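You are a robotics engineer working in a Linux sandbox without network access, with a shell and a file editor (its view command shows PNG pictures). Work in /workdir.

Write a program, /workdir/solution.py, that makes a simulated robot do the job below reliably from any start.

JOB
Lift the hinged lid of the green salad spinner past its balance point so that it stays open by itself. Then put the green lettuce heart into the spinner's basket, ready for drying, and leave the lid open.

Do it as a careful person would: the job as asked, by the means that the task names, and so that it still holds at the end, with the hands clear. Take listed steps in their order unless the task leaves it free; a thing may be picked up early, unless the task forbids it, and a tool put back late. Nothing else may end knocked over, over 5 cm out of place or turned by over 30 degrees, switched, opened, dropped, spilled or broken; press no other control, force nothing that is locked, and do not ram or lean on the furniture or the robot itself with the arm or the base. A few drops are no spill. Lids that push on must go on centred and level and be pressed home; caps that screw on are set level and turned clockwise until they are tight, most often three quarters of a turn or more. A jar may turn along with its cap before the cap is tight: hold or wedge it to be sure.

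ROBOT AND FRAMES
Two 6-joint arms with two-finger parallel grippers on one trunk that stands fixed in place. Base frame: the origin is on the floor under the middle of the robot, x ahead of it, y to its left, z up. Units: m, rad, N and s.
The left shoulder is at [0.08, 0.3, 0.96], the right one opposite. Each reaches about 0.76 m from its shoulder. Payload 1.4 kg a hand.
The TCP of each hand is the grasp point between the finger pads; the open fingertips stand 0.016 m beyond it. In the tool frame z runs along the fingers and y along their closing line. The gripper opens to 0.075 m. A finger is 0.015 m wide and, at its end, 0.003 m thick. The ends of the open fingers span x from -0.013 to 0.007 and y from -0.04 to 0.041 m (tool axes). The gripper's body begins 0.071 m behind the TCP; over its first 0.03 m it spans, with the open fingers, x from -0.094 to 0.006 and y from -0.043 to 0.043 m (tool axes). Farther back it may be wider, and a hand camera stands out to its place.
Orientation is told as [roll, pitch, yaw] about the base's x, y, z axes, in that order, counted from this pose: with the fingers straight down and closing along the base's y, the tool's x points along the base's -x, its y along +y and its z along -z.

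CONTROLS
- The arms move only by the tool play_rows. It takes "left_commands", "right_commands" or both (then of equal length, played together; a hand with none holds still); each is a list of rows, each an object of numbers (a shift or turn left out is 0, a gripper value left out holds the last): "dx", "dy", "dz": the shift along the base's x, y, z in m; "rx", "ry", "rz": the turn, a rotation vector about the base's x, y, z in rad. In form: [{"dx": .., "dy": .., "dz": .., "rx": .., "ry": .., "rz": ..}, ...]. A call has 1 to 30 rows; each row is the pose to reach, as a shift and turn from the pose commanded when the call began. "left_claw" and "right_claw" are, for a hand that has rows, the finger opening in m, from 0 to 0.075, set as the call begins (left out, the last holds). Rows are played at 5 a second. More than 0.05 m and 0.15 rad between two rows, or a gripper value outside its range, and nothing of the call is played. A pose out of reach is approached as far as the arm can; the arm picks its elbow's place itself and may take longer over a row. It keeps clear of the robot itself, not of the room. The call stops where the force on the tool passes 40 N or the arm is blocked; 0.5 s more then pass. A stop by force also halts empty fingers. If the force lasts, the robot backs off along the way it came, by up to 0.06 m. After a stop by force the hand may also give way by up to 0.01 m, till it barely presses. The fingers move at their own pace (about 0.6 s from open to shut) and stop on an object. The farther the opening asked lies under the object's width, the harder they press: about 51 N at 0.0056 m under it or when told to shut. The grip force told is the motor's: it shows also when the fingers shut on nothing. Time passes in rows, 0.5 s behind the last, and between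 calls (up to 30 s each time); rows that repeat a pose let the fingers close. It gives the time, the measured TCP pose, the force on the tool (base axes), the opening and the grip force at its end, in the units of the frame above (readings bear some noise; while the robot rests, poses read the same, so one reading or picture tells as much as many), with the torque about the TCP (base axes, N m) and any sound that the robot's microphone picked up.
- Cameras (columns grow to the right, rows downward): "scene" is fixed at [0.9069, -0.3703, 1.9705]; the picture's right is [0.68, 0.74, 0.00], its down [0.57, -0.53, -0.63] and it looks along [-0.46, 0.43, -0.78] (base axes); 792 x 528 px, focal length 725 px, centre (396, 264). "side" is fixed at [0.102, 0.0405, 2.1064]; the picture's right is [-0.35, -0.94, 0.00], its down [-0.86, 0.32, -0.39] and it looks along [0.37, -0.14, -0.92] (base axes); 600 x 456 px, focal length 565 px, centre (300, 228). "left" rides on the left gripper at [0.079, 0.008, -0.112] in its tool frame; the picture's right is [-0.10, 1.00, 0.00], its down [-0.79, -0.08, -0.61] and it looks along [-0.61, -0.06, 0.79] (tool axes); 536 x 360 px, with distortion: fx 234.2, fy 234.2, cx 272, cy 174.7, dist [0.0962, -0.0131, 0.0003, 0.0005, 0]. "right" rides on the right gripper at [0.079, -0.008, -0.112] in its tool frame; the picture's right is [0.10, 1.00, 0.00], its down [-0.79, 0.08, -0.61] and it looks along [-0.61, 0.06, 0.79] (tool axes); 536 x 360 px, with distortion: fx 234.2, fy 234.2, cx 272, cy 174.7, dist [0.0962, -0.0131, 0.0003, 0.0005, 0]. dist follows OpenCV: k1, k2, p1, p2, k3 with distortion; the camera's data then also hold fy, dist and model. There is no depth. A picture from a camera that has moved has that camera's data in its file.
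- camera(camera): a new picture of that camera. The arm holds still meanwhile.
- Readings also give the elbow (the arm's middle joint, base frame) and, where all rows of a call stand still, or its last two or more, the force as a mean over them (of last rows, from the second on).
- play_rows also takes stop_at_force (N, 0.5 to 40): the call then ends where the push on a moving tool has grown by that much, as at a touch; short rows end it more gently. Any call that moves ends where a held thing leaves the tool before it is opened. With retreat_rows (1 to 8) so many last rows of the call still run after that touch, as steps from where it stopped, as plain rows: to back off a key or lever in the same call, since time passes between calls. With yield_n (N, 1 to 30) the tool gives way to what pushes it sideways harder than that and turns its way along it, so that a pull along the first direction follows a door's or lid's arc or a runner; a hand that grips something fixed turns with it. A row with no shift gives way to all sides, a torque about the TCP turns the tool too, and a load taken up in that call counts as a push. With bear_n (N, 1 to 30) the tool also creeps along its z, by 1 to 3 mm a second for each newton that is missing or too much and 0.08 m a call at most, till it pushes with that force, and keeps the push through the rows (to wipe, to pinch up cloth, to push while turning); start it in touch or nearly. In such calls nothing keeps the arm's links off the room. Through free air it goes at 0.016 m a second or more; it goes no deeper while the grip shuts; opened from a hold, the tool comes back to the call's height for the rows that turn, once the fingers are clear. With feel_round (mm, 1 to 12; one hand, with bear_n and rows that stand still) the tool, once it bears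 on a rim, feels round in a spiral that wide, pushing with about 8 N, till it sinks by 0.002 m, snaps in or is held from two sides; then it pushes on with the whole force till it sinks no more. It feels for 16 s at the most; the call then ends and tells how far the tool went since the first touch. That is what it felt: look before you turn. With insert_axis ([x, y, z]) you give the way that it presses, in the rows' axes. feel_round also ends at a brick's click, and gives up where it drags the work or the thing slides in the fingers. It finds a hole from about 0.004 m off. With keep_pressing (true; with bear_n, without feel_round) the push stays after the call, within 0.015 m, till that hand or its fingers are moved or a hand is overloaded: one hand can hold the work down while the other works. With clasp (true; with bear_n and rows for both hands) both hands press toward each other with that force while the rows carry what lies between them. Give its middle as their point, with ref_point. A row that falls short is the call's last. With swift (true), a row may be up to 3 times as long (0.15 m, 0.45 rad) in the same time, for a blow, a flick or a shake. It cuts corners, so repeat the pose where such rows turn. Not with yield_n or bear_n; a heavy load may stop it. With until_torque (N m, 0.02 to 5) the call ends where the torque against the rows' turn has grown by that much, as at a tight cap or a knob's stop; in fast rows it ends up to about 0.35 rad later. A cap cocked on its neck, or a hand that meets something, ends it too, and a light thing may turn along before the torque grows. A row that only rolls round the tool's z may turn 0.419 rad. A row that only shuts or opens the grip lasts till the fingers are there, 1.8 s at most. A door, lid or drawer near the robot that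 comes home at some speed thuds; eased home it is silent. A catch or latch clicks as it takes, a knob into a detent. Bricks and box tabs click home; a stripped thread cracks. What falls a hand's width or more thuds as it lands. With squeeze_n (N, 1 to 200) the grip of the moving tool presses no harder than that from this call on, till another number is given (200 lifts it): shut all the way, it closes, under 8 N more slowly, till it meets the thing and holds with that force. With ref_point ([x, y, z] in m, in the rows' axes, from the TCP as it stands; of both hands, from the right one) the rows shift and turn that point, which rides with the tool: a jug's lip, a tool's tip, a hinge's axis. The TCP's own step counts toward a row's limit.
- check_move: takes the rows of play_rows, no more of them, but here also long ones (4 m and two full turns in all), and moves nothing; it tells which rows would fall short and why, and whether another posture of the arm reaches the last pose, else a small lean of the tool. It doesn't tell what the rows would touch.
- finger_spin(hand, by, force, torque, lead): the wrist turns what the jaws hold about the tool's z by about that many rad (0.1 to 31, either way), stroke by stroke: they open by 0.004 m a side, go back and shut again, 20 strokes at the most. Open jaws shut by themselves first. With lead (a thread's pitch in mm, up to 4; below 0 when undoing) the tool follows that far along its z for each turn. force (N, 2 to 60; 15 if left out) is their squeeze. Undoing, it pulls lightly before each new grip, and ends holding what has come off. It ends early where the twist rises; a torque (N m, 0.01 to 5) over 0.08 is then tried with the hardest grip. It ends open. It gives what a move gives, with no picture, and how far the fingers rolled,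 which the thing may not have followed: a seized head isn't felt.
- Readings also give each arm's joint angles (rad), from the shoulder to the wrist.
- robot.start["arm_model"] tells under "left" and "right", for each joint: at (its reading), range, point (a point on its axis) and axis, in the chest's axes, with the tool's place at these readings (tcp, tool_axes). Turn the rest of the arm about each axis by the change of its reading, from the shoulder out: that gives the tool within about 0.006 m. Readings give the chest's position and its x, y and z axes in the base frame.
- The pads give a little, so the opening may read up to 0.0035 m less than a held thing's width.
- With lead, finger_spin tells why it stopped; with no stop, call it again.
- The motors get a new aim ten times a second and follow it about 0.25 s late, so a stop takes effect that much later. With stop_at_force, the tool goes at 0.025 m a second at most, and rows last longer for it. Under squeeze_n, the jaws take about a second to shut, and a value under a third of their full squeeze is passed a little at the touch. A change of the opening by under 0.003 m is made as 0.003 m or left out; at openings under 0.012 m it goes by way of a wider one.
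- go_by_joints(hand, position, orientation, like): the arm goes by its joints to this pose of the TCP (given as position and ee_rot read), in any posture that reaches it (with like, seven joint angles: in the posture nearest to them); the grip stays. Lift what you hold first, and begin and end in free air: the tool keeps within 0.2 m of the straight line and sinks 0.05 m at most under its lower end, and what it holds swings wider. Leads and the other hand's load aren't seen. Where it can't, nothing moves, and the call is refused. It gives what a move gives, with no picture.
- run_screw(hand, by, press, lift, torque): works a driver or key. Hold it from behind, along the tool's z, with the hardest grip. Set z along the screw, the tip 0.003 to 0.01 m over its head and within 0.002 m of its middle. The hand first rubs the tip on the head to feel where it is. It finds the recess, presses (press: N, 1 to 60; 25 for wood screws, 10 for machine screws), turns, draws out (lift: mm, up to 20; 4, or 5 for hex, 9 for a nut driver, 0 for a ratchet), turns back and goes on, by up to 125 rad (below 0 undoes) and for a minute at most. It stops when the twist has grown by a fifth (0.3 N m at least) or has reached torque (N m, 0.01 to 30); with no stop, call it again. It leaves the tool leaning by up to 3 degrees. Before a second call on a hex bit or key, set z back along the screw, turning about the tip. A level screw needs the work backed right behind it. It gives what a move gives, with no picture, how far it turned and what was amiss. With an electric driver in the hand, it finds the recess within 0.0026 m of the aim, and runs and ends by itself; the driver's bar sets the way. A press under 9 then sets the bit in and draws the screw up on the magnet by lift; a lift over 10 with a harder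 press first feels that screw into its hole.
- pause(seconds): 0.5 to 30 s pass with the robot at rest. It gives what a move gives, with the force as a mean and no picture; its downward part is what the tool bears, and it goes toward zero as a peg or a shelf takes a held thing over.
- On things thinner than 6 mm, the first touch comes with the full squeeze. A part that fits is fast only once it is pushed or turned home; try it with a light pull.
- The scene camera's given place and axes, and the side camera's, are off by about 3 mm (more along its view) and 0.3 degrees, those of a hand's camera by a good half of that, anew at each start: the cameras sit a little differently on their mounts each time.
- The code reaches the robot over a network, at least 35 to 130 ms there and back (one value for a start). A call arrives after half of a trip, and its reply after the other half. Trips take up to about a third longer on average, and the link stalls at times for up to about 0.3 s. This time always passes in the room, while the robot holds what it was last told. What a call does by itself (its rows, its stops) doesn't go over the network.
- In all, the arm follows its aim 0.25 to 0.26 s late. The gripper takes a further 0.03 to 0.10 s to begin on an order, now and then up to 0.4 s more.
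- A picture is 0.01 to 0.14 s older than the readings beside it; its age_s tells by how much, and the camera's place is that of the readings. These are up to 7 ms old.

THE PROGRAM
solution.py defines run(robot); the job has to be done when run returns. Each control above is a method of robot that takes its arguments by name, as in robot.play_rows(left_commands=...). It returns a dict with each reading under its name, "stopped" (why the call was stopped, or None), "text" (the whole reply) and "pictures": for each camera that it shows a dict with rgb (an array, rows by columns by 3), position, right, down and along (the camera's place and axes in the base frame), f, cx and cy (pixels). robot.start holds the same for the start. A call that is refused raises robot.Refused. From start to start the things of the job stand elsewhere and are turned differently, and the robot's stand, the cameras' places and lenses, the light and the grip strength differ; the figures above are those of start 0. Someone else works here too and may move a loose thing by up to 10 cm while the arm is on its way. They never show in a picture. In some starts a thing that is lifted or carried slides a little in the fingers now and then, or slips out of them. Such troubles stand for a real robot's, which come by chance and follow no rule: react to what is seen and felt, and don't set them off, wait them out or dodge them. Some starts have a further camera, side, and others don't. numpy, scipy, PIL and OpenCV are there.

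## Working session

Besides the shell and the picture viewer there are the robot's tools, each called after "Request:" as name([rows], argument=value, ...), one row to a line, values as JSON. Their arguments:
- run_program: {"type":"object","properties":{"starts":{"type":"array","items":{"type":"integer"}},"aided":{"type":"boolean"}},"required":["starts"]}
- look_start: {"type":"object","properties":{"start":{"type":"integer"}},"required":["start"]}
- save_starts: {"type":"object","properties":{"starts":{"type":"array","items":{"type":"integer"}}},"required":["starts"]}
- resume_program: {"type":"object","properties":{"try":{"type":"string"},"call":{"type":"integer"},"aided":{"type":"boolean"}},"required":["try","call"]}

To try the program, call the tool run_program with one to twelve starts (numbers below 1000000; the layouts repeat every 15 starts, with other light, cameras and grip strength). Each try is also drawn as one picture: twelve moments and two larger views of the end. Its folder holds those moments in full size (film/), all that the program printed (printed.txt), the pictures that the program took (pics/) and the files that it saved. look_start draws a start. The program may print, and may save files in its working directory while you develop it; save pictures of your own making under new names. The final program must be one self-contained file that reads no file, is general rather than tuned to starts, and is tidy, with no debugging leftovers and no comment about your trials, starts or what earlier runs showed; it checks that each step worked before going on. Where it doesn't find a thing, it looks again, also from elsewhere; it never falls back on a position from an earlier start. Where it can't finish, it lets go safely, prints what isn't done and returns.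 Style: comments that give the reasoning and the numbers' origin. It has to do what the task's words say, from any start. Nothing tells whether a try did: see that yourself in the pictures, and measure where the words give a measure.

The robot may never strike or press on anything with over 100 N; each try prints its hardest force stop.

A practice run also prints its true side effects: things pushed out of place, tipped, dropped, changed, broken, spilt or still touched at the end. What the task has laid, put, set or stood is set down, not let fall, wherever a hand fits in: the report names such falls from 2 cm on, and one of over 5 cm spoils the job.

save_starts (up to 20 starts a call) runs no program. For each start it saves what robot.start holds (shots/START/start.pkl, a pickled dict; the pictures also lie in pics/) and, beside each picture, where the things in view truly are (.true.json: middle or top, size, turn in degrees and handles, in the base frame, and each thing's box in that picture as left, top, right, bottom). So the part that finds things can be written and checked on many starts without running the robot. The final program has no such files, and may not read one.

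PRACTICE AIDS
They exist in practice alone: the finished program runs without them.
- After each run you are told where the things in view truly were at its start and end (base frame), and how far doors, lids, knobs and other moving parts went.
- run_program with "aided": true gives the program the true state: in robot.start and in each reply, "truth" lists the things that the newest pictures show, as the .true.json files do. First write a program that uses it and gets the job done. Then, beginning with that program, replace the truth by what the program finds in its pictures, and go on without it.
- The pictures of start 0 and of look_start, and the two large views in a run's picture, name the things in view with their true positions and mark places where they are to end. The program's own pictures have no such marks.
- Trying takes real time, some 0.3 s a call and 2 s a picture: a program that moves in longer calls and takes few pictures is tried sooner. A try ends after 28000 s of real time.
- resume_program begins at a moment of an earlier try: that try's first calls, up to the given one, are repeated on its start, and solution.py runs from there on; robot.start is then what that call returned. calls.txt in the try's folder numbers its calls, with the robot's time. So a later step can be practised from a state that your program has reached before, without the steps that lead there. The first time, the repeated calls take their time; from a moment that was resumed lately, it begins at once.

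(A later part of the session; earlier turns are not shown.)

Request:
run_program(starts=[22,23,24,25,28,29,32,35,36,37,42,44])

```text
start 22: the program ran to its end; ended at 121 s after 77 calls; force stops 0; side effects: none; picture: runs/013_start22/film.png
truly, at the start (base frame, m): salad spinner lid middle [0.545, 0.0, 1.072], turned to -0.0 degrees (shut 0.0, open 100.0); lettuce heart middle [0.677, 0.218, 0.931], turned -37.0 degrees; felt waxing pad middle [0.539, 0.37, 0.925], turned 97.0 degrees; market tray middle [0.5, -0.5, 0.93], turned 90.0 degrees; comfrey packet middle [0.58, 0.52, 0.909], turned 86.0 degrees; spinner basket middle [0.55, 0.0, 0.986], turned to 0.0 degrees (shut 0.0, open 360.0); salad spinner crank middle [0.55, -0.195, 0.977], turned to 0.0 degrees (shut 0.0, open 360.0); salad spinner middle [0.55, -0.015, 0.983], turned -90.0 degrees
truly, at the end (base frame, m): salad spinner lid middle [0.686, 0.002, 1.2], turned to 96.9 degrees (shut 0.0, open 100.0); lettuce heart middle [0.577, 0.017, 0.985], turned -57.0 degrees; spinner basket top [0.544, 0.0, 0.954], turned -89.0 degrees; market tray middle [0.5, -0.5, 0.93], turned 90.0 degrees; felt waxing pad middle [0.539, 0.37, 0.925], turned 97.0 degrees; salad spinner crank middle [0.547, -0.195, 0.977], turned to -0.1 degrees (shut 0.0, open 360.0); comfrey packet middle [0.58, 0.52, 0.909], turned 86.0 degrees
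truly, parts that move: salad spinner lid turns from 0 (shut) to 100 (open) degrees: -0 at the start, -0 to 96.9 on the way, 96.9 at the end; spinner basket turns from 0 (shut) to 360 (open) degrees: 0 at the start, 0 to 0 on the way, -0 at the end; salad spinner crank turns from 0 (shut) to 360 (open) degrees: 0 at the start, -0.1 to 0 on the way, -0.1 at the end; bottle capper lever turns from 0 (shut) to 53 (open) degrees: -0 at the start, -0 to -0 on the way, -0 at the end; spinner basket turns from 0 (shut) to 360 (open) degrees: -0 at the start, -0.3 to -0 on the way, -0.3 at the end; soap press lever turns from 0 (shut) to 53 (open) degrees: -0 at the start, -0 to -0 on the way, -0 at the end
The lid stands open.
The lettuce lies in the basket.

start 23: the program ran to its end; ended at 122 s after 78 calls; force stops 0; side effects: none; picture: runs/013_start23/film.png
truly, at the start (base frame, m): salad spinner lid middle [0.545, 0.0, 1.072], turned to -0.0 degrees (shut 0.0, open 100.0); lettuce heart middle [0.665, 0.261, 0.931], turned -1.0 degrees; felt waxing pad middle [0.541, 0.37, 0.925], turned 97.0 degrees; market tray middle [0.5, -0.5, 0.93], turned 90.0 degrees; comfrey packet middle [0.58, 0.52, 0.909], turned 86.0 degrees; spinner basket middle [0.55, 0.0, 0.986], turned to 0.0 degrees (shut 0.0, open 360.0); salad spinner middle [0.55, -0.015, 0.983], turned -90.0 degrees; salad spinner crank middle [0.55, -0.195, 0.977], turned to 0.0 degrees (shut 0.0, open 360.0)
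truly, at the end (base frame, m): salad spinner lid middle [0.692, -0.007, 1.199], turned to 100.0 degrees (shut 0.0, open 100.0); lettuce heart middle [0.57, 0.008, 0.985], turned -60.0 degrees; spinner basket top [0.544, -0.003, 0.954], turned -96.0 degrees; market tray middle [0.5, -0.5, 0.93], turned 90.0 degrees; felt waxing pad middle [0.541, 0.37, 0.925], turned 97.0 degrees; salad spinner crank middle [0.539, -0.198, 0.977], turned to -1.0 degrees (shut 0.0, open 360.0); comfrey packet middle [0.58, 0.52, 0.909], turned 86.0 degrees
truly, parts that move: salad spinner lid turns from 0 (shut) to 100 (open) degrees: -0 at the start, -0 to 100 on the way, 100 at the end; spinner basket turns from 0 (shut) to 360 (open) degrees: 0 at the start, 0 to 0 on the way, -0 at the end; salad spinner crank turns from 0 (shut) to 360 (open) degrees: 0 at the start, -1 to 0 on the way, -1 at the end; bottle capper lever turns from 0 (shut) to 53 (open) degrees: -0 at the start, -0 to -0 on the way, -0 at the end; spinner basket turns from 0 (shut) to 360 (open) degrees: -0 at the start, -0 to -0 on the way, -0 at the end; spinner basket turns from 0 (shut) to 360 (open) degrees: -0 at the start, -0 to -0 on the way, -0 at the end; spinner basket turns from 0 (shut) to 360 (open) degrees: 0 at the start, 0 to 0 on the way, 0 at the end; soap press lever turns from 0 (shut) to 53 (open) degrees: -0 at the start, -0 to -0 on the way, -0 at the end
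The lid stands open.
The lettuce lies in the basket.

start 24: the program ran to its end; ended at 113 s after 67 calls; force stops 0; side effects: none; picture: runs/013_start24/film.png
truly, at the start (base frame, m): salad spinner lid middle [0.545, 0.0, 1.072], turned to -0.0 degrees (shut 0.0, open 100.0); lettuce heart middle [0.487, 0.287, 0.931], turned -42.0 degrees; felt waxing pad middle [0.46, 0.487, 0.925], turned 97.0 degrees; market tray middle [0.5, -0.5, 0.93], turned 90.0 degrees; comfrey packet middle [0.58, 0.52, 0.909], turned 86.0 degrees; spinner basket middle [0.55, 0.0, 0.986], turned to 0.0 degrees (shut 0.0, open 360.0); salad spinner middle [0.55, -0.015, 0.983], turned -90.0 degrees; salad spinner crank middle [0.55, -0.195, 0.977], turned to 0.0 degrees (shut 0.0, open 360.0)
truly, at the end (base frame, m): salad spinner lid middle [0.688, 0.0, 1.2], turned to 96.6 degrees (shut 0.0, open 100.0); lettuce heart middle [0.573, 0.016, 0.985], turned -48.0 degrees; spinner basket top [0.548, 0.001, 0.954], turned -92.0 degrees; felt waxing pad middle [0.46, 0.487, 0.925], turned 97.0 degrees; market tray middle [0.5, -0.5, 0.93], turned 90.0 degrees; salad spinner crank middle [0.546, -0.194, 0.977], turned to -0.2 degrees (shut 0.0, open 360.0); comfrey packet middle [0.58, 0.52, 0.909], turned 86.0 degrees
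truly, parts that move: salad spinner lid turns from 0 (shut) to 100 (open) degrees: -0 at the start, -0 to 96.6 on the way, 96.6 at the end; spinner basket turns from 0 (shut) to 360 (open) degrees: 0 at the start, 0 to 0 on the way, 0 at the end; salad spinner crank turns from 0 (shut) to 360 (open) degrees: 0 at the start, -0.2 to 0 on the way, -0.2 at the end; bottle capper lever turns from 0 (shut) to 53 (open) degrees: -0 at the start, -0 to -0 on the way, -0 at the end; spinner basket turns from 0 (shut) to 360 (open) degrees: 0 at the start, -0.9 to 0 on the way, -0.9 at the end; soap press lever turns from 0 (shut) to 53 (open) degrees: -0 at the start, -0 to -0 on the way, -0 at the end
The lid stands open.
The lettuce lies in the basket.

start 25: the program ran to its end; ended at 207 s after 121 calls; force stops 0; side effects: none; picture: runs/013_start25/film.png
truly, at the start (base frame, m): salad spinner lid middle [0.545, -0.05, 1.072], turned to -0.0 degrees (shut 0.0, open 100.0); lettuce heart middle [0.529, 0.239, 0.931], turned -163.0 degrees; felt waxing pad middle [0.355, 0.32, 0.925], turned 97.0 degrees; market tray middle [0.5, -0.55, 0.93], turned 90.0 degrees; comfrey packet middle [0.58, 0.47, 0.909], turned 86.0 degrees; salad spinner crank middle [0.55, -0.245, 0.977], turned to 0.0 degrees (shut 0.0, open 360.0); spinner basket middle [0.55, -0.05, 0.986], turned to 0.0 degrees (shut 0.0, open 360.0)
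truly, at the end (base frame, m): salad spinner lid middle [0.689, -0.05, 1.2], turned to 97.5 degrees (shut 0.0, open 100.0); lettuce heart middle [0.583, -0.05, 0.985], turned 89.0 degrees; felt waxing pad middle [0.355, 0.32, 0.925], turned 97.0 degrees; salad spinner crank middle [0.544, -0.243, 0.977], turned to 0.3 degrees (shut 0.0, open 360.0); market tray middle [0.5, -0.55, 0.93], turned 90.0 degrees; comfrey packet middle [0.58, 0.47, 0.909], turned 86.0 degrees
truly, parts that move: salad spinner lid turns from 0 (shut) to 100 (open) degrees: -0 at the start, -0 to 97.5 on the way, 97.5 at the end; salad spinner crank turns from 0 (shut) to 360 (open) degrees: 0 at the start, 0 to 0.3 on the way, 0.3 at the end; spinner basket turns from 0 (shut) to 360 (open) degrees: 0 at the start, 0 to 0 on the way, -0 at the end; bottle capper lever turns from 0 (shut) to 53 (open) degrees: -0 at the start, -0 to -0 on the way, -0 at the end; spinner basket turns from 0 (shut) to 360 (open) degrees: -0 at the start, -0 to -0 on the way, -0 at the end; spinner basket turns from 0 (shut) to 360 (open) degrees: 0 at the start, 0 to 1 on the way, 1 at the end; soap press lever turns from 0 (shut) to 53 (open) degrees: -0 at the start, -0 to -0 on the way, -0 at the end
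Setback: the lettuce doesn't show from close by.
Setback: the lettuce doesn't show from close by.
The lid stands open.
The lettuce lies in the basket.

start 28: the program ran to its end; ended at 126 s after 72 calls; force stops 0; side effects: none; picture: runs/013_start28/film.png
truly, at the start (base frame, m): salad spinner lid middle [0.545, 0.0, 1.072], turned to -0.0 degrees (shut 0.0, open 100.0); lettuce heart middle [0.626, 0.268, 0.931], turned 17.0 degrees; felt waxing pad middle [0.46, 0.339, 0.925], turned 97.0 degrees; market tray middle [0.5, -0.5, 0.93], turned 90.0 degrees; comfrey packet middle [0.58, 0.52, 0.909], turned 86.0 degrees; spinner basket middle [0.55, 0.0, 0.986], turned to 0.0 degrees (shut 0.0, open 360.0); salad spinner crank middle [0.55, -0.195, 0.977], turned to 0.0 degrees (shut 0.0, open 360.0); salad spinner middle [0.55, -0.015, 0.983], turned -90.0 degrees
truly, at the end (base frame, m): salad spinner lid middle [0.685, 0.002, 1.2], turned to 96.0 degrees (shut 0.0, open 100.0); lettuce heart middle [0.559, -0.033, 0.985], turned 21.0 degrees; spinner basket top [0.546, 0.0, 0.954], turned -89.0 degrees; felt waxing pad middle [0.46, 0.339, 0.925], turned 97.0 degrees; market tray middle [0.5, -0.5, 0.93], turned 90.0 degrees; salad spinner crank middle [0.548, -0.194, 0.977], turned to 0.1 degrees (shut 0.0, open 360.0)
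truly, parts that move: salad spinner lid turns from 0 (shut) to 100 (open) degrees: -0 at the start, -0 to 96 on the way, 96 at the end; spinner basket turns from 0 (shut) to 360 (open) degrees: 0 at the start, 0 to 0 on the way, -0 at the end; salad spinner crank turns from 0 (shut) to 360 (open) degrees: 0 at the start, 0 to 0.1 on the way, 0.1 at the end; bottle capper lever turns from 0 (shut) to 53 (open) degrees: -0 at the start, -0 to -0 on the way, -0 at the end; spinner basket turns from 0 (shut) to 360 (open) degrees: -0 at the start, -0 to 0.5 on the way, 0.5 at the end; soap press lever turns from 0 (shut) to 53 (open) degrees: -0 at the start, -0 to -0 on the way, -0 at the end
The lid stands open.
The lettuce lies in the basket.

start 29: the program ran to its end; ended at 126 s after 74 calls; force stops 0; side effects: none; picture: runs/013_start29/film.png
truly, at the start (base frame, m): salad spinner lid middle [0.545, 0.05, 1.072], turned to -0.0 degrees (shut 0.0, open 100.0); lettuce heart middle [0.605, 0.294, 0.931], turned -79.0 degrees; felt waxing pad middle [0.418, 0.42, 0.925], turned 97.0 degrees; market tray middle [0.5, -0.45, 0.93], turned 90.0 degrees; spinner basket middle [0.55, 0.05, 0.986], turned to 0.0 degrees (shut 0.0, open 360.0); salad spinner middle [0.55, 0.035, 0.983], turned -90.0 degrees; comfrey packet middle [0.58, 0.57, 0.909], turned 86.0 degrees; salad spinner crank middle [0.55, -0.145, 0.977], turned to 0.0 degrees (shut 0.0, open 360.0)
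truly, at the end (base frame, m): salad spinner lid middle [0.691, 0.049, 1.2], turned to 98.3 degrees (shut 0.0, open 100.0); lettuce heart middle [0.574, 0.063, 0.985], turned -65.0 degrees; spinner basket top [0.546, 0.052, 0.954], turned -91.0 degrees; felt waxing pad middle [0.418, 0.42, 0.925], turned 97.0 degrees; market tray middle [0.5, -0.45, 0.93], turned 90.0 degrees; salad spinner crank middle [0.541, -0.142, 0.977], turned to 0.1 degrees (shut 0.0, open 360.0); comfrey packet middle [0.58, 0.57, 0.909], turned 86.0 degrees
truly, parts that move: salad spinner lid turns from 0 (shut) to 100 (open) degrees: -0 at the start, -0 to 98.3 on the way, 98.3 at the end; spinner basket turns from 0 (shut) to 360 (open) degrees: 0 at the start, 0 to 0 on the way, 0 at the end; salad spinner crank turns from 0 (shut) to 360 (open) degrees: 0 at the start, 0 to 0.1 on the way, 0.1 at the end; bottle capper lever turns from 0 (shut) to 53 (open) degrees: -0 at the start, -0 to -0 on the way, -0 at the end; spinner basket turns from 0 (shut) to 360 (open) degrees: 0 at the start, 0 to 0 on the way, 0 at the end; spinner basket turns from 0 (shut) to 360 (open) degrees: 0 at the start, 0 to 0.4 on the way, 0.4 at the end; soap press lever turns from 0 (shut) to 53 (open) degrees: -0 at the start, -0 to -0 on the way, -0 at the end
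The lid stands open.
The lettuce lies in the basket.

start 32: the program ran to its end; ended at 254 s after 175 calls; force stops 0; side effects: lettuce heart on the floor; picture: runs/013_start32/film.png
truly, at the start (base frame, m): salad spinner lid middle [0.545, 0.0, 1.072], turned to -0.0 degrees (shut 0.0, open 100.0); lettuce heart middle [0.618, 0.183, 0.931], turned 171.0 degrees; felt waxing pad middle [0.564, 0.37, 0.925], turned 97.0 degrees; market tray middle [0.5, -0.5, 0.93], turned 90.0 degrees; comfrey packet middle [0.58, 0.52, 0.909], turned 86.0 degrees; spinner basket middle [0.55, 0.0, 0.986], turned to 0.0 degrees (shut 0.0, open 360.0); salad spinner middle [0.55, -0.015, 0.983], turned -90.0 degrees; salad spinner crank middle [0.55, -0.195, 0.977], turned to 0.0 degrees (shut 0.0, open 360.0)
truly, at the end (base frame, m): salad spinner lid middle [0.693, -0.006, 1.2], turned to 98.4 degrees (shut 0.0, open 100.0); spinner basket top [0.548, 0.001, 0.954], turned -93.0 degrees; market tray middle [0.5, -0.5, 0.93], turned 90.0 degrees; felt waxing pad middle [0.564, 0.37, 0.925], turned 97.0 degrees; salad spinner crank middle [0.539, -0.194, 0.977], turned to 0.0 degrees (shut 0.0, open 360.0); comfrey packet middle [0.58, 0.52, 0.909], turned 86.0 degrees
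truly, parts that move: salad spinner lid turns from 0 (shut) to 100 (open) degrees: -0 at the start, -0 to 98.4 on the way, 98.4 at the end; spinner basket turns from 0 (shut) to 360 (open) degrees: 0 at the start, 0 to 0 on the way, 0 at the end; salad spinner crank turns from 0 (shut) to 360 (open) degrees: 0 at the start, 0 to 0 on the way, 0 at the end; bottle capper lever turns from 0 (shut) to 53 (open) degrees: -0 at the start, -0 to -0 on the way, -0 at the end; soap press lever turns from 0 (shut) to 53 (open) degrees: -0 at the start, -0 to -0 on the way, -0 at the end; spinner basket turns from 0 (shut) to 360 (open) degrees: 0 at the start, 0 to 0 on the way, 0 at the end
Setback: the left arm was stopped: stopped in row 16 (left hand): the held thing left the tool; the commanded pose is now the measured one.
Setback: the lettuce isn't between the fingers.
Setback: the lettuce heart is nowhere to be seen.
Setback: the lettuce heart is nowhere to be seen.
Setback: the lettuce heart is nowhere to be seen.
Setback: the lettuce heart is nowhere to be seen.
The lid stands open.
Not done: the lettuce isn't seen in the basket.

start 35: the program ran to its end; ended at 125 s after 76 calls; force stops 0; side effects: none; picture: runs/013_start35/film.png
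truly, at the start (base frame, m): salad spinner lid middle [0.545, 0.0, 1.072], turned to -0.0 degrees (shut 0.0, open 100.0); lettuce heart middle [0.636, 0.244, 0.931], turned -32.0 degrees; felt waxing pad middle [0.46, 0.401, 0.925], turned 97.0 degrees; market tray middle [0.5, -0.5, 0.93], turned 90.0 degrees; comfrey packet middle [0.58, 0.52, 0.909], turned 86.0 degrees; spinner basket middle [0.55, 0.0, 0.986], turned to 0.0 degrees (shut 0.0, open 360.0); salad spinner middle [0.55, -0.015, 0.983], turned -90.0 degrees; salad spinner crank middle [0.55, -0.195, 0.977], turned to 0.0 degrees (shut 0.0, open 360.0)
truly, at the end (base frame, m): salad spinner lid middle [0.686, 0.002, 1.2], turned to 97.3 degrees (shut 0.0, open 100.0); lettuce heart middle [0.569, -0.004, 0.985], turned -90.0 degrees; spinner basket top [0.544, 0.0, 0.954], turned -93.0 degrees; felt waxing pad middle [0.46, 0.401, 0.925], turned 97.0 degrees; market tray middle [0.5, -0.5, 0.93], turned 90.0 degrees; salad spinner crank middle [0.547, -0.195, 0.977], turned to -1.0 degrees (shut 0.0, open 360.0); comfrey packet middle [0.58, 0.52, 0.909], turned 86.0 degrees
truly, parts that move: salad spinner lid turns from 0 (shut) to 100 (open) degrees: -0 at the start, -0 to 97.3 on the way, 97.3 at the end; spinner basket turns from 0 (shut) to 360 (open) degrees: 0 at the start, 0 to 0 on the way, -0 at the end; salad spinner crank turns from 0 (shut) to 360 (open) degrees: 0 at the start, -1 to 0 on the way, -1 at the end; bottle capper lever turns from 0 (shut) to 53 (open) degrees: -0 at the start, -0 to -0 on the way, -0 at the end; spinner basket turns from 0 (shut) to 360 (open) degrees: -0 at the start, -0 to -0 on the way, -0 at the end; spinner basket turns from 0 (shut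) to 360 (open) degrees: 0 at the start, -4.2 to 0 on the way, -4.2 at the end; soap press lever turns from 0 (shut) to 53 (open) degrees: -0 at the start, -0 to -0 on the way, -0 at the end
The lid stands open.
The lettuce lies in the basket.

start 36: the program ran to its end; ended at 195 s after 117 calls; force stops 0; side effects: none; picture: runs/013_start36/film.png
truly, at the start (base frame, m): salad spinner lid middle [0.595, -0.15, 1.072], turned to -0.0 degrees (shut 0.0, open 100.0); lettuce heart middle [0.524, 0.094, 0.931], turned 71.0 degrees; felt waxing pad middle [0.414, 0.22, 0.925], turned 97.0 degrees; salad spinner crank middle [0.6, -0.345, 0.977], turned to 0.0 degrees (shut 0.0, open 360.0); salad spinner middle [0.6, -0.165, 0.983], turned -90.0 degrees; comfrey packet middle [0.63, 0.37, 0.909], turned 86.0 degrees; spinner basket middle [0.6, -0.15, 0.986], turned to 0.0 degrees (shut 0.0, open 360.0); market tray middle [0.55, -0.65, 0.93], turned 90.0 degrees
truly, at the end (base frame, m): salad spinner lid middle [0.751, -0.168, 1.199], turned to 100.0 degrees (shut 0.0, open 100.0); lettuce heart middle [0.641, -0.15, 0.985], turned 80.0 degrees; spinner basket top [0.605, -0.143, 0.954], turned -99.0 degrees; felt waxing pad middle [0.414, 0.22, 0.925], turned 97.0 degrees; salad spinner crank middle [0.572, -0.335, 0.977], turned to 0.1 degrees (shut 0.0, open 360.0)
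truly, parts that move: salad spinner lid turns from 0 (shut) to 100 (open) degrees: -0 at the start, -0 to 100 on the way, 100 at the end; salad spinner crank turns from 0 (shut) to 360 (open) degrees: 0 at the start, 0 to 0.1 on the way, 0.1 at the end; spinner basket turns from 0 (shut) to 360 (open) degrees: 0 at the start, 0 to 0 on the way, 0 at the end; bottle capper lever turns from 0 (shut) to 53 (open) degrees: -0 at the start, -0 to -0 on the way, -0 at the end; soap press lever turns from 0 (shut) to 53 (open) degrees: -0 at the start, -0 to -0 on the way, -0 at the end; spinner basket turns from 0 (shut) to 360 (open) degrees: 0 at the start, 0 to 0 on the way, 0 at the end; spinner basket turns from 0 (shut) to 360 (open) degrees: 0 at the start, 0 to 0 on the way, 0 at the end; spinner basket turns from 0 (shut) to 360 (open) degrees: 0 at the start, 0 to 0 on the way, 0 at the end
Setback: the left arm was stopped: stopped in row 16 (left hand): the held thing left the tool; the commanded pose is now the measured one.
Setback: the left arm can't reach a pose it needs.
The lid stands open.
The lettuce lies in the basket.

start 37: the program ran to its end; ended at 121 s after 83 calls; force stops 0; side effects: none; picture: runs/013_start37/film.png
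truly, at the start (base frame, m): salad spinner lid middle [0.545, 0.0, 1.072], turned to -0.0 degrees (shut 0.0, open 100.0); lettuce heart middle [0.677, 0.218, 0.931], turned -37.0 degrees; felt waxing pad middle [0.539, 0.37, 0.925], turned 97.0 degrees; market tray middle [0.5, -0.5, 0.93], turned 90.0 degrees; comfrey packet middle [0.58, 0.52, 0.909], turned 86.0 degrees; spinner basket middle [0.55, 0.0, 0.986], turned to 0.0 degrees (shut 0.0, open 360.0); salad spinner crank middle [0.55, -0.195, 0.977], turned to 0.0 degrees (shut 0.0, open 360.0); salad spinner middle [0.55, -0.015, 0.983], turned -90.0 degrees
truly, at the end (base frame, m): salad spinner lid middle [0.691, -0.003, 1.2], turned to 98.1 degrees (shut 0.0, open 100.0); lettuce heart middle [0.583, -0.007, 0.985], turned -97.0 degrees; spinner basket top [0.546, 0.0, 0.954], turned -93.0 degrees; market tray middle [0.5, -0.5, 0.93], turned 90.0 degrees; felt waxing pad middle [0.539, 0.37, 0.925], turned 97.0 degrees; salad spinner crank middle [0.542, -0.194, 0.977], turned to -0.5 degrees (shut 0.0, open 360.0); comfrey packet middle [0.58, 0.52, 0.909], turned 86.0 degrees
truly, parts that move: salad spinner lid turns from 0 (shut) to 100 (open) degrees: -0 at the start, -0 to 98.1 on the way, 98.1 at the end; spinner basket turns from 0 (shut) to 360 (open) degrees: 0 at the start, 0 to 0 on the way, -0 at the end; salad spinner crank turns from 0 (shut) to 360 (open) degrees: 0 at the start, -0.5 to 0 on the way, -0.5 at the end; bottle capper lever turns from 0 (shut) to 53 (open) degrees: -0 at the start, -0 to -0 on the way, -0 at the end; spinner basket turns from 0 (shut) to 360 (open) degrees: -0 at the start, -0 to -0 on the way, -0 at the end; spinner basket turns from 0 (shut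) to 360 (open) degrees: 0 at the start, -1.9 to 0 on the way, -1.9 at the end; soap press lever turns from 0 (shut) to 53 (open) degrees: -0 at the start, -0 to -0 on the way, -0 at the end
Setback: a move of the left arm was refused: row 1 steps farther than a row can; nothing moved.
The lid stands open.
The lettuce lies in the basket.

start 42: the program ran to its end; ended at 174 s after 103 calls; force stops 0; side effects: none; picture: runs/013_start42/film.png
truly, at the start (base frame, m): salad spinner lid middle [0.545, -0.1, 1.072], turned to -0.0 degrees (shut 0.0, open 100.0); lettuce heart middle [0.677, 0.113, 0.931], turned 124.0 degrees; felt waxing pad middle [0.499, 0.27, 0.925], turned 97.0 degrees; market tray middle [0.5, -0.6, 0.93], turned 90.0 degrees; comfrey packet middle [0.58, 0.42, 0.909], turned 86.0 degrees; salad spinner crank middle [0.55, -0.295, 0.977], turned to 0.0 degrees (shut 0.0, open 360.0); spinner basket middle [0.55, -0.1, 0.986], turned to 0.0 degrees (shut 0.0, open 360.0)
truly, at the end (base frame, m): salad spinner lid middle [0.688, -0.101, 1.2], turned to 95.7 degrees (shut 0.0, open 100.0); lettuce heart middle [0.585, -0.1, 0.985], turned 89.0 degrees; spinner basket top [0.549, -0.099, 0.954], turned -90.0 degrees; felt waxing pad middle [0.499, 0.27, 0.925], turned 97.0 degrees; salad spinner crank middle [0.546, -0.294, 0.977], turned to 0.3 degrees (shut 0.0, open 360.0); comfrey packet middle [0.58, 0.42, 0.909], turned 86.0 degrees; market tray middle [0.5, -0.6, 0.93], turned 90.0 degrees
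truly, parts that move: salad spinner lid turns from 0 (shut) to 100 (open) degrees: -0 at the start, -0 to 95.7 on the way, 95.7 at the end; salad spinner crank turns from 0 (shut) to 360 (open) degrees: 0 at the start, 0 to 0.3 on the way, 0.3 at the end; spinner basket turns from 0 (shut) to 360 (open) degrees: 0 at the start, 0 to 0 on the way, 0 at the end; bottle capper lever turns from 0 (shut) to 53 (open) degrees: -0 at the start, -0 to -0 on the way, -0 at the end; soap press lever turns from 0 (shut) to 53 (open) degrees: -0 at the start, -0 to -0 on the way, -0 at the end; spinner basket turns from 0 (shut) to 360 (open) degrees: 0 at the start, 0 to 0 on the way, 0 at the end; spinner basket turns from 0 (shut) to 360 (open) degrees: 0 at the start, 0 to 1.4 on the way, 1.4 at the end
Setback: the left arm can't reach a pose it needs.
The lid stands open.
The lettuce lies in the basket.

start 44: the program ran to its end; ended at 123 s after 73 calls; force stops 0; side effects: none; picture: runs/013_start44/film.png
truly, at the start (base frame, m): salad spinner lid middle [0.545, 0.05, 1.072], turned to -0.0 degrees (shut 0.0, open 100.0); lettuce heart middle [0.605, 0.294, 0.931], turned -79.0 degrees; felt waxing pad middle [0.418, 0.42, 0.925], turned 97.0 degrees; market tray middle [0.5, -0.45, 0.93], turned 90.0 degrees; spinner basket middle [0.55, 0.05, 0.986], turned to 0.0 degrees (shut 0.0, open 360.0); salad spinner middle [0.55, 0.035, 0.983], turned -90.0 degrees; comfrey packet middle [0.58, 0.57, 0.909], turned 86.0 degrees; salad spinner crank middle [0.55, -0.145, 0.977], turned to 0.0 degrees (shut 0.0, open 360.0)
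truly, at the end (base frame, m): salad spinner lid middle [0.69, 0.05, 1.199], turned to 98.5 degrees (shut 0.0, open 100.0); lettuce heart middle [0.576, 0.059, 0.985], turned -74.0 degrees; spinner basket top [0.545, 0.052, 0.954], turned -91.0 degrees; felt waxing pad middle [0.418, 0.42, 0.925], turned 97.0 degrees; market tray middle [0.5, -0.45, 0.93], turned 90.0 degrees; salad spinner crank middle [0.543, -0.143, 0.977], turned to -0.0 degrees (shut 0.0, open 360.0)
truly, parts that move: salad spinner lid turns from 0 (shut) to 100 (open) degrees: -0 at the start, -0 to 98.5 on the way, 98.5 at the end; spinner basket turns from 0 (shut) to 360 (open) degrees: 0 at the start, 0 to 0 on the way, -0 at the end; salad spinner crank turns from 0 (shut) to 360 (open) degrees: 0 at the start, 0 to 0 on the way, -0 at the end; bottle capper lever turns from 0 (shut) to 53 (open) degrees: -0 at the start, -0 to -0 on the way, -0 at the end; spinner basket turns from 0 (shut) to 360 (open) degrees: -0 at the start, -0 to -0 on the way, -0 at the end; spinner basket turns from 0 (shut) to 360 (open) degrees: 0 at the start, 0 to 0 on the way, 0 at the end; spinner basket turns from 0 (shut) to 360 (open) degrees: 0 at the start, -0.1 to 0 on the way, -0.1 at the end; soap press lever turns from 0 (shut) to 53 (open) degrees: -0 at the start, -0 to -0 on the way, -0 at the end
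The lid stands open.
The lettuce lies in the basket.
```

```bash
cd /workdir && python3 dev/sum.py 013 | head -200
```

```text
== 013_start22 pick l 1.9; held[-9 1 12 ] 41 r 12 l 7 s 12; held[-7 3 16 ] 47 r 14 l 8 s 15; held[-7 3 17 ] 49 r 13 l 8 s 13; share left 1.03
   low ['7:sal reach_und 0.32/0', '9:sal reach_und 0.35/0', '24:sal lay_in_ba 0.38/3'] big ['pick@86.2 29'] gaps 0.0629 0.0603
== 013_start23 pick l 2.6; held[-10 -2 9 ] 43 r 13 l 8 s 14; held[-10 -2 9 ] 43 r 13 l 8 s 15; held[-11 -2 8 ] 67 r 14 l 12 s 23; share right 0.92
   low ['7:sal reach_und 0.31/0', '9:sal reach_und 0.32/2', '22:let lay_in_ba 0.25/3', '23:let lay_in_ba 0.12/0', '24:let lay_in_ba 0.25/1', '25:let lay_in_ba 0.20/2', '26:let lay_in_ba 0.44/4', '27:let lay_in_ba 0.21/1', '29:let lay_in_ba 0.43/2', '30:let lay_in_ba 0.09/1', '31:let lay_in_ba 0.32/1', '32:let lay_in_ba 0.44/3', '34:let lay_in_ba 0.32/2', '35:sal lay_in_ba 0.52/1'] big ['pick@87.3 25', 'look_into@115.4 17'] gaps 0.0638 0.0635
== 013_start24 pick l 2.5; held[-10 2 12 ] 37 r 12 l 6 s 13; held[-6 4 16 ] 45 r 13 l 7 s 13; held[-7 3 18 ] 47 r 14 l 8 s 13; share left 1.00
   low ['22:sal lay_in_ba 0.51/1'] big ['pick@80.6 15'] gaps 0.0633 0.0609 0.0603
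== 013_start25 pick l 9.8; turn l 2.9; !! locate_lettuce the lettuce doesn't show from close by; share right 0.00; !! locate_lettuce the lettuce doesn't show from close by; share right 0.00; pick r 1.8; held[-9 -0 12 ] 37 r 14 l 8 s 12; held[-9 -2 12 ] 38 r 14 l 8 s 13; held[-10 -1 13 ] 39 r 14 l 8 s 13; share right 0.88
   low ['7:sal reach_und 0.32/0', '9:sal reach_und 0.33/0', '45:sal lay_in_ba 0.26/1'] big [] gaps 0.0619 0.0608 0.0611 0.0608 0.0611
== 013_start28 pick l 2.2; held[-9 1 12 ] 40 r 12 l 6 s 17; held[ 0 -5 11 ] 79 r 9 l -3 s 30; held[-0 -5 12 ] 79 r 11 l 5 s 31; share right 0.91
   low ['19:let lay_in_ba 0.35/0', '20:let lay_in_ba 0.30/0', '21:let lay_in_ba 0.32/2', '22:let lay_in_ba 0.35/0', '23:let lay_in_ba 0.52/3', '26:let lay_in_ba 0.48/0', '28:sal look_into 0.45/1'] big ['pick@88.1 20', 'look_into@116.3 17'] gaps 0.0635 0.0637
== 013_start29 pick l 2.2; held[-10 -0 8 ] 40 r 15 l 9 s 13; held[-9 1 10 ] 42 r 15 l 9 s 14; held[-9 1 11 ] 45 r 14 l 8 s 14; share left 0.97
   low ['7:sal reach_und 0.47/1', '8:sal reach_und 0.50/0', '21:sal lay_in_ba 0.54/0', '22:let lay_in_ba 0.54/0'] big ['pick@95.9 21'] gaps 0.0648 0.062
== 013_start32 pick l 9.4; turn l 3.6; pick l 1.7; held[-11 -1 12 ] 38 r 13 l 9 s 14; !! lay_in_basket the left arm was stopped: stopped in row 16 (left hand): the held thing left the tool; the co; !! lay_on_table the lettuce isn't between the fingers; !! put_back the lettuce isn't between the fingers; share left 0.00; !! locate_lettuce the lettuce heart is nowhere to be seen; share left 0.00; !! locate_lettuce the lettuce heart is nowhere to be seen; share left 0.00; !! locate_lettuce the lettuce heart is nowhere to be seen; share left 0.00; !! locate_lettuce the lettuce heart is nowhere to be seen
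   low ['19:let lay_on_ta 0.47/1', '28:sal find_spin 0.50/1'] big ['pick@86.2 23', 'lay_in_ba@130.0 224'] gaps 0.0632 0.062 0.0412 0.0
== 013_start35 pick l 2.3; held[-5 2 11 ] 45 r 13 l 8 s 16; held[-4 2 12 ] 45 r 13 l 7 s 15; held[ 2 -4 13 ] 74 r 16 l 8 s 26; share left 0.90
   low ['22:let lay_in_ba 0.42/1', '24:let lay_in_ba 0.54/3', '25:let lay_in_ba 0.46/1', '27:let lay_in_ba 0.44/5'] big ['let_go_of@117.9 16'] gaps 0.0647 0.0627
== 013_start36 !! raise_lid the left arm was stopped: stopped in row 16 (left hand): the held thing left the tool; the comman; !! open_lid the left arm was stopped: stopped in row 16 (left hand): the held thing left the tool; the command; !! push_lid_over the left arm can't reach a pose it needs; !! open_lid the left arm can't reach a pose it needs; pick r 3.6; held[-9 2 11 ] 34 r 13 l 7 s 11; held[-8 1 12 ] 36 r 13 l 6 s 11; held[-8 -0 13 ] 38 r 13 l 7 s 11; share right 0.89
   low ['10:sal take_hand 0.45/0', '12:sal take_hand 0.41/1', '14:sal reach_und 0.41/1', '16:sal reach_und 0.51/0', '21:sal reach_und 0.40/0', '24:sal push_lid_ 0.83/11'] big ['raise_lid@70.6 14', 'pick@163.4 21'] gaps 0.0624 0.0612 0.0611 0.0612
== 013_start37 pick l 1.9; held[-9 0 11 ] 41 r 14 l 8 s 13; !! lay_in_basket a move of the left arm was refused: row 1 steps farther than a row can; nothing moved; held[-9 1 11 ] 39 r 13 l 7 s 13; held[-9 1 11 ] 38 r 13 l 7 s 13; held[-9 0 11 ] 36 r 13 l 6 s 12; share left 1.00
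   low ['7:sal reach_und 0.33/1', '9:sal reach_und 0.33/0', '26:let lay_in_ba 0.51/0', '27:sal lay_in_ba 0.50/2'] big ['pick@87.1 31', 'lay_in_ba@93.0 272', 'lay_in_ba@102.0 14', 'let_go_of@114.5 14'] gaps 0.0627
== 013_start42 !! push_lid_over the left arm can't reach a pose it needs; !! open_lid the left arm can't reach a pose it needs; pick l 17.7; turn l 9.2; pick r 1.3; held[-11 0 11 ] 31 r 14 l 8 s 10; held[-12 -1 11 ] 33 r 14 l 8 s 12; held[-12 -1 11 ] 33 r 13 l 8 s 12; share right 0.95
   low ['8:sal reach_und 0.49/1', '19:let lay_on_ta 0.32/0', '20:let lay_on_ta 0.14/0', '21:let lay_on_ta 0.20/2', '22:let lay_on_ta 0.36/0', '23:let lay_on_ta 0.07/1', '24:let lay_on_ta 0.08/1', '35:let lay_in_ba 0.11/1', '36:let lay_in_ba 0.11/1', '37:let lay_in_ba 0.12/1', '38:let lay_in_ba 0.35/5', '39:let lay_in_ba 0.17/2', '40:let lay_in_ba 0.20/3'] big ['raise_lid@31.6 16', 'let_go_of@45.4 18', 'pick@95.8 22', 'lay_on_ta@99.0 15'] gaps 0.0639 0.061
== 013_start44 pick l 1.8; held[-6 0 12 ] 39 r 15 l 8 s 12; held[-4 1 14 ] 42 r 15 l 8 s 13; held[-3 1 15 ] 42 r 15 l 8 s 12; share left 0.98
   low [] big ['pick@93.0 17'] gaps 0.0653 0.0634 0.0629 0.0628
```

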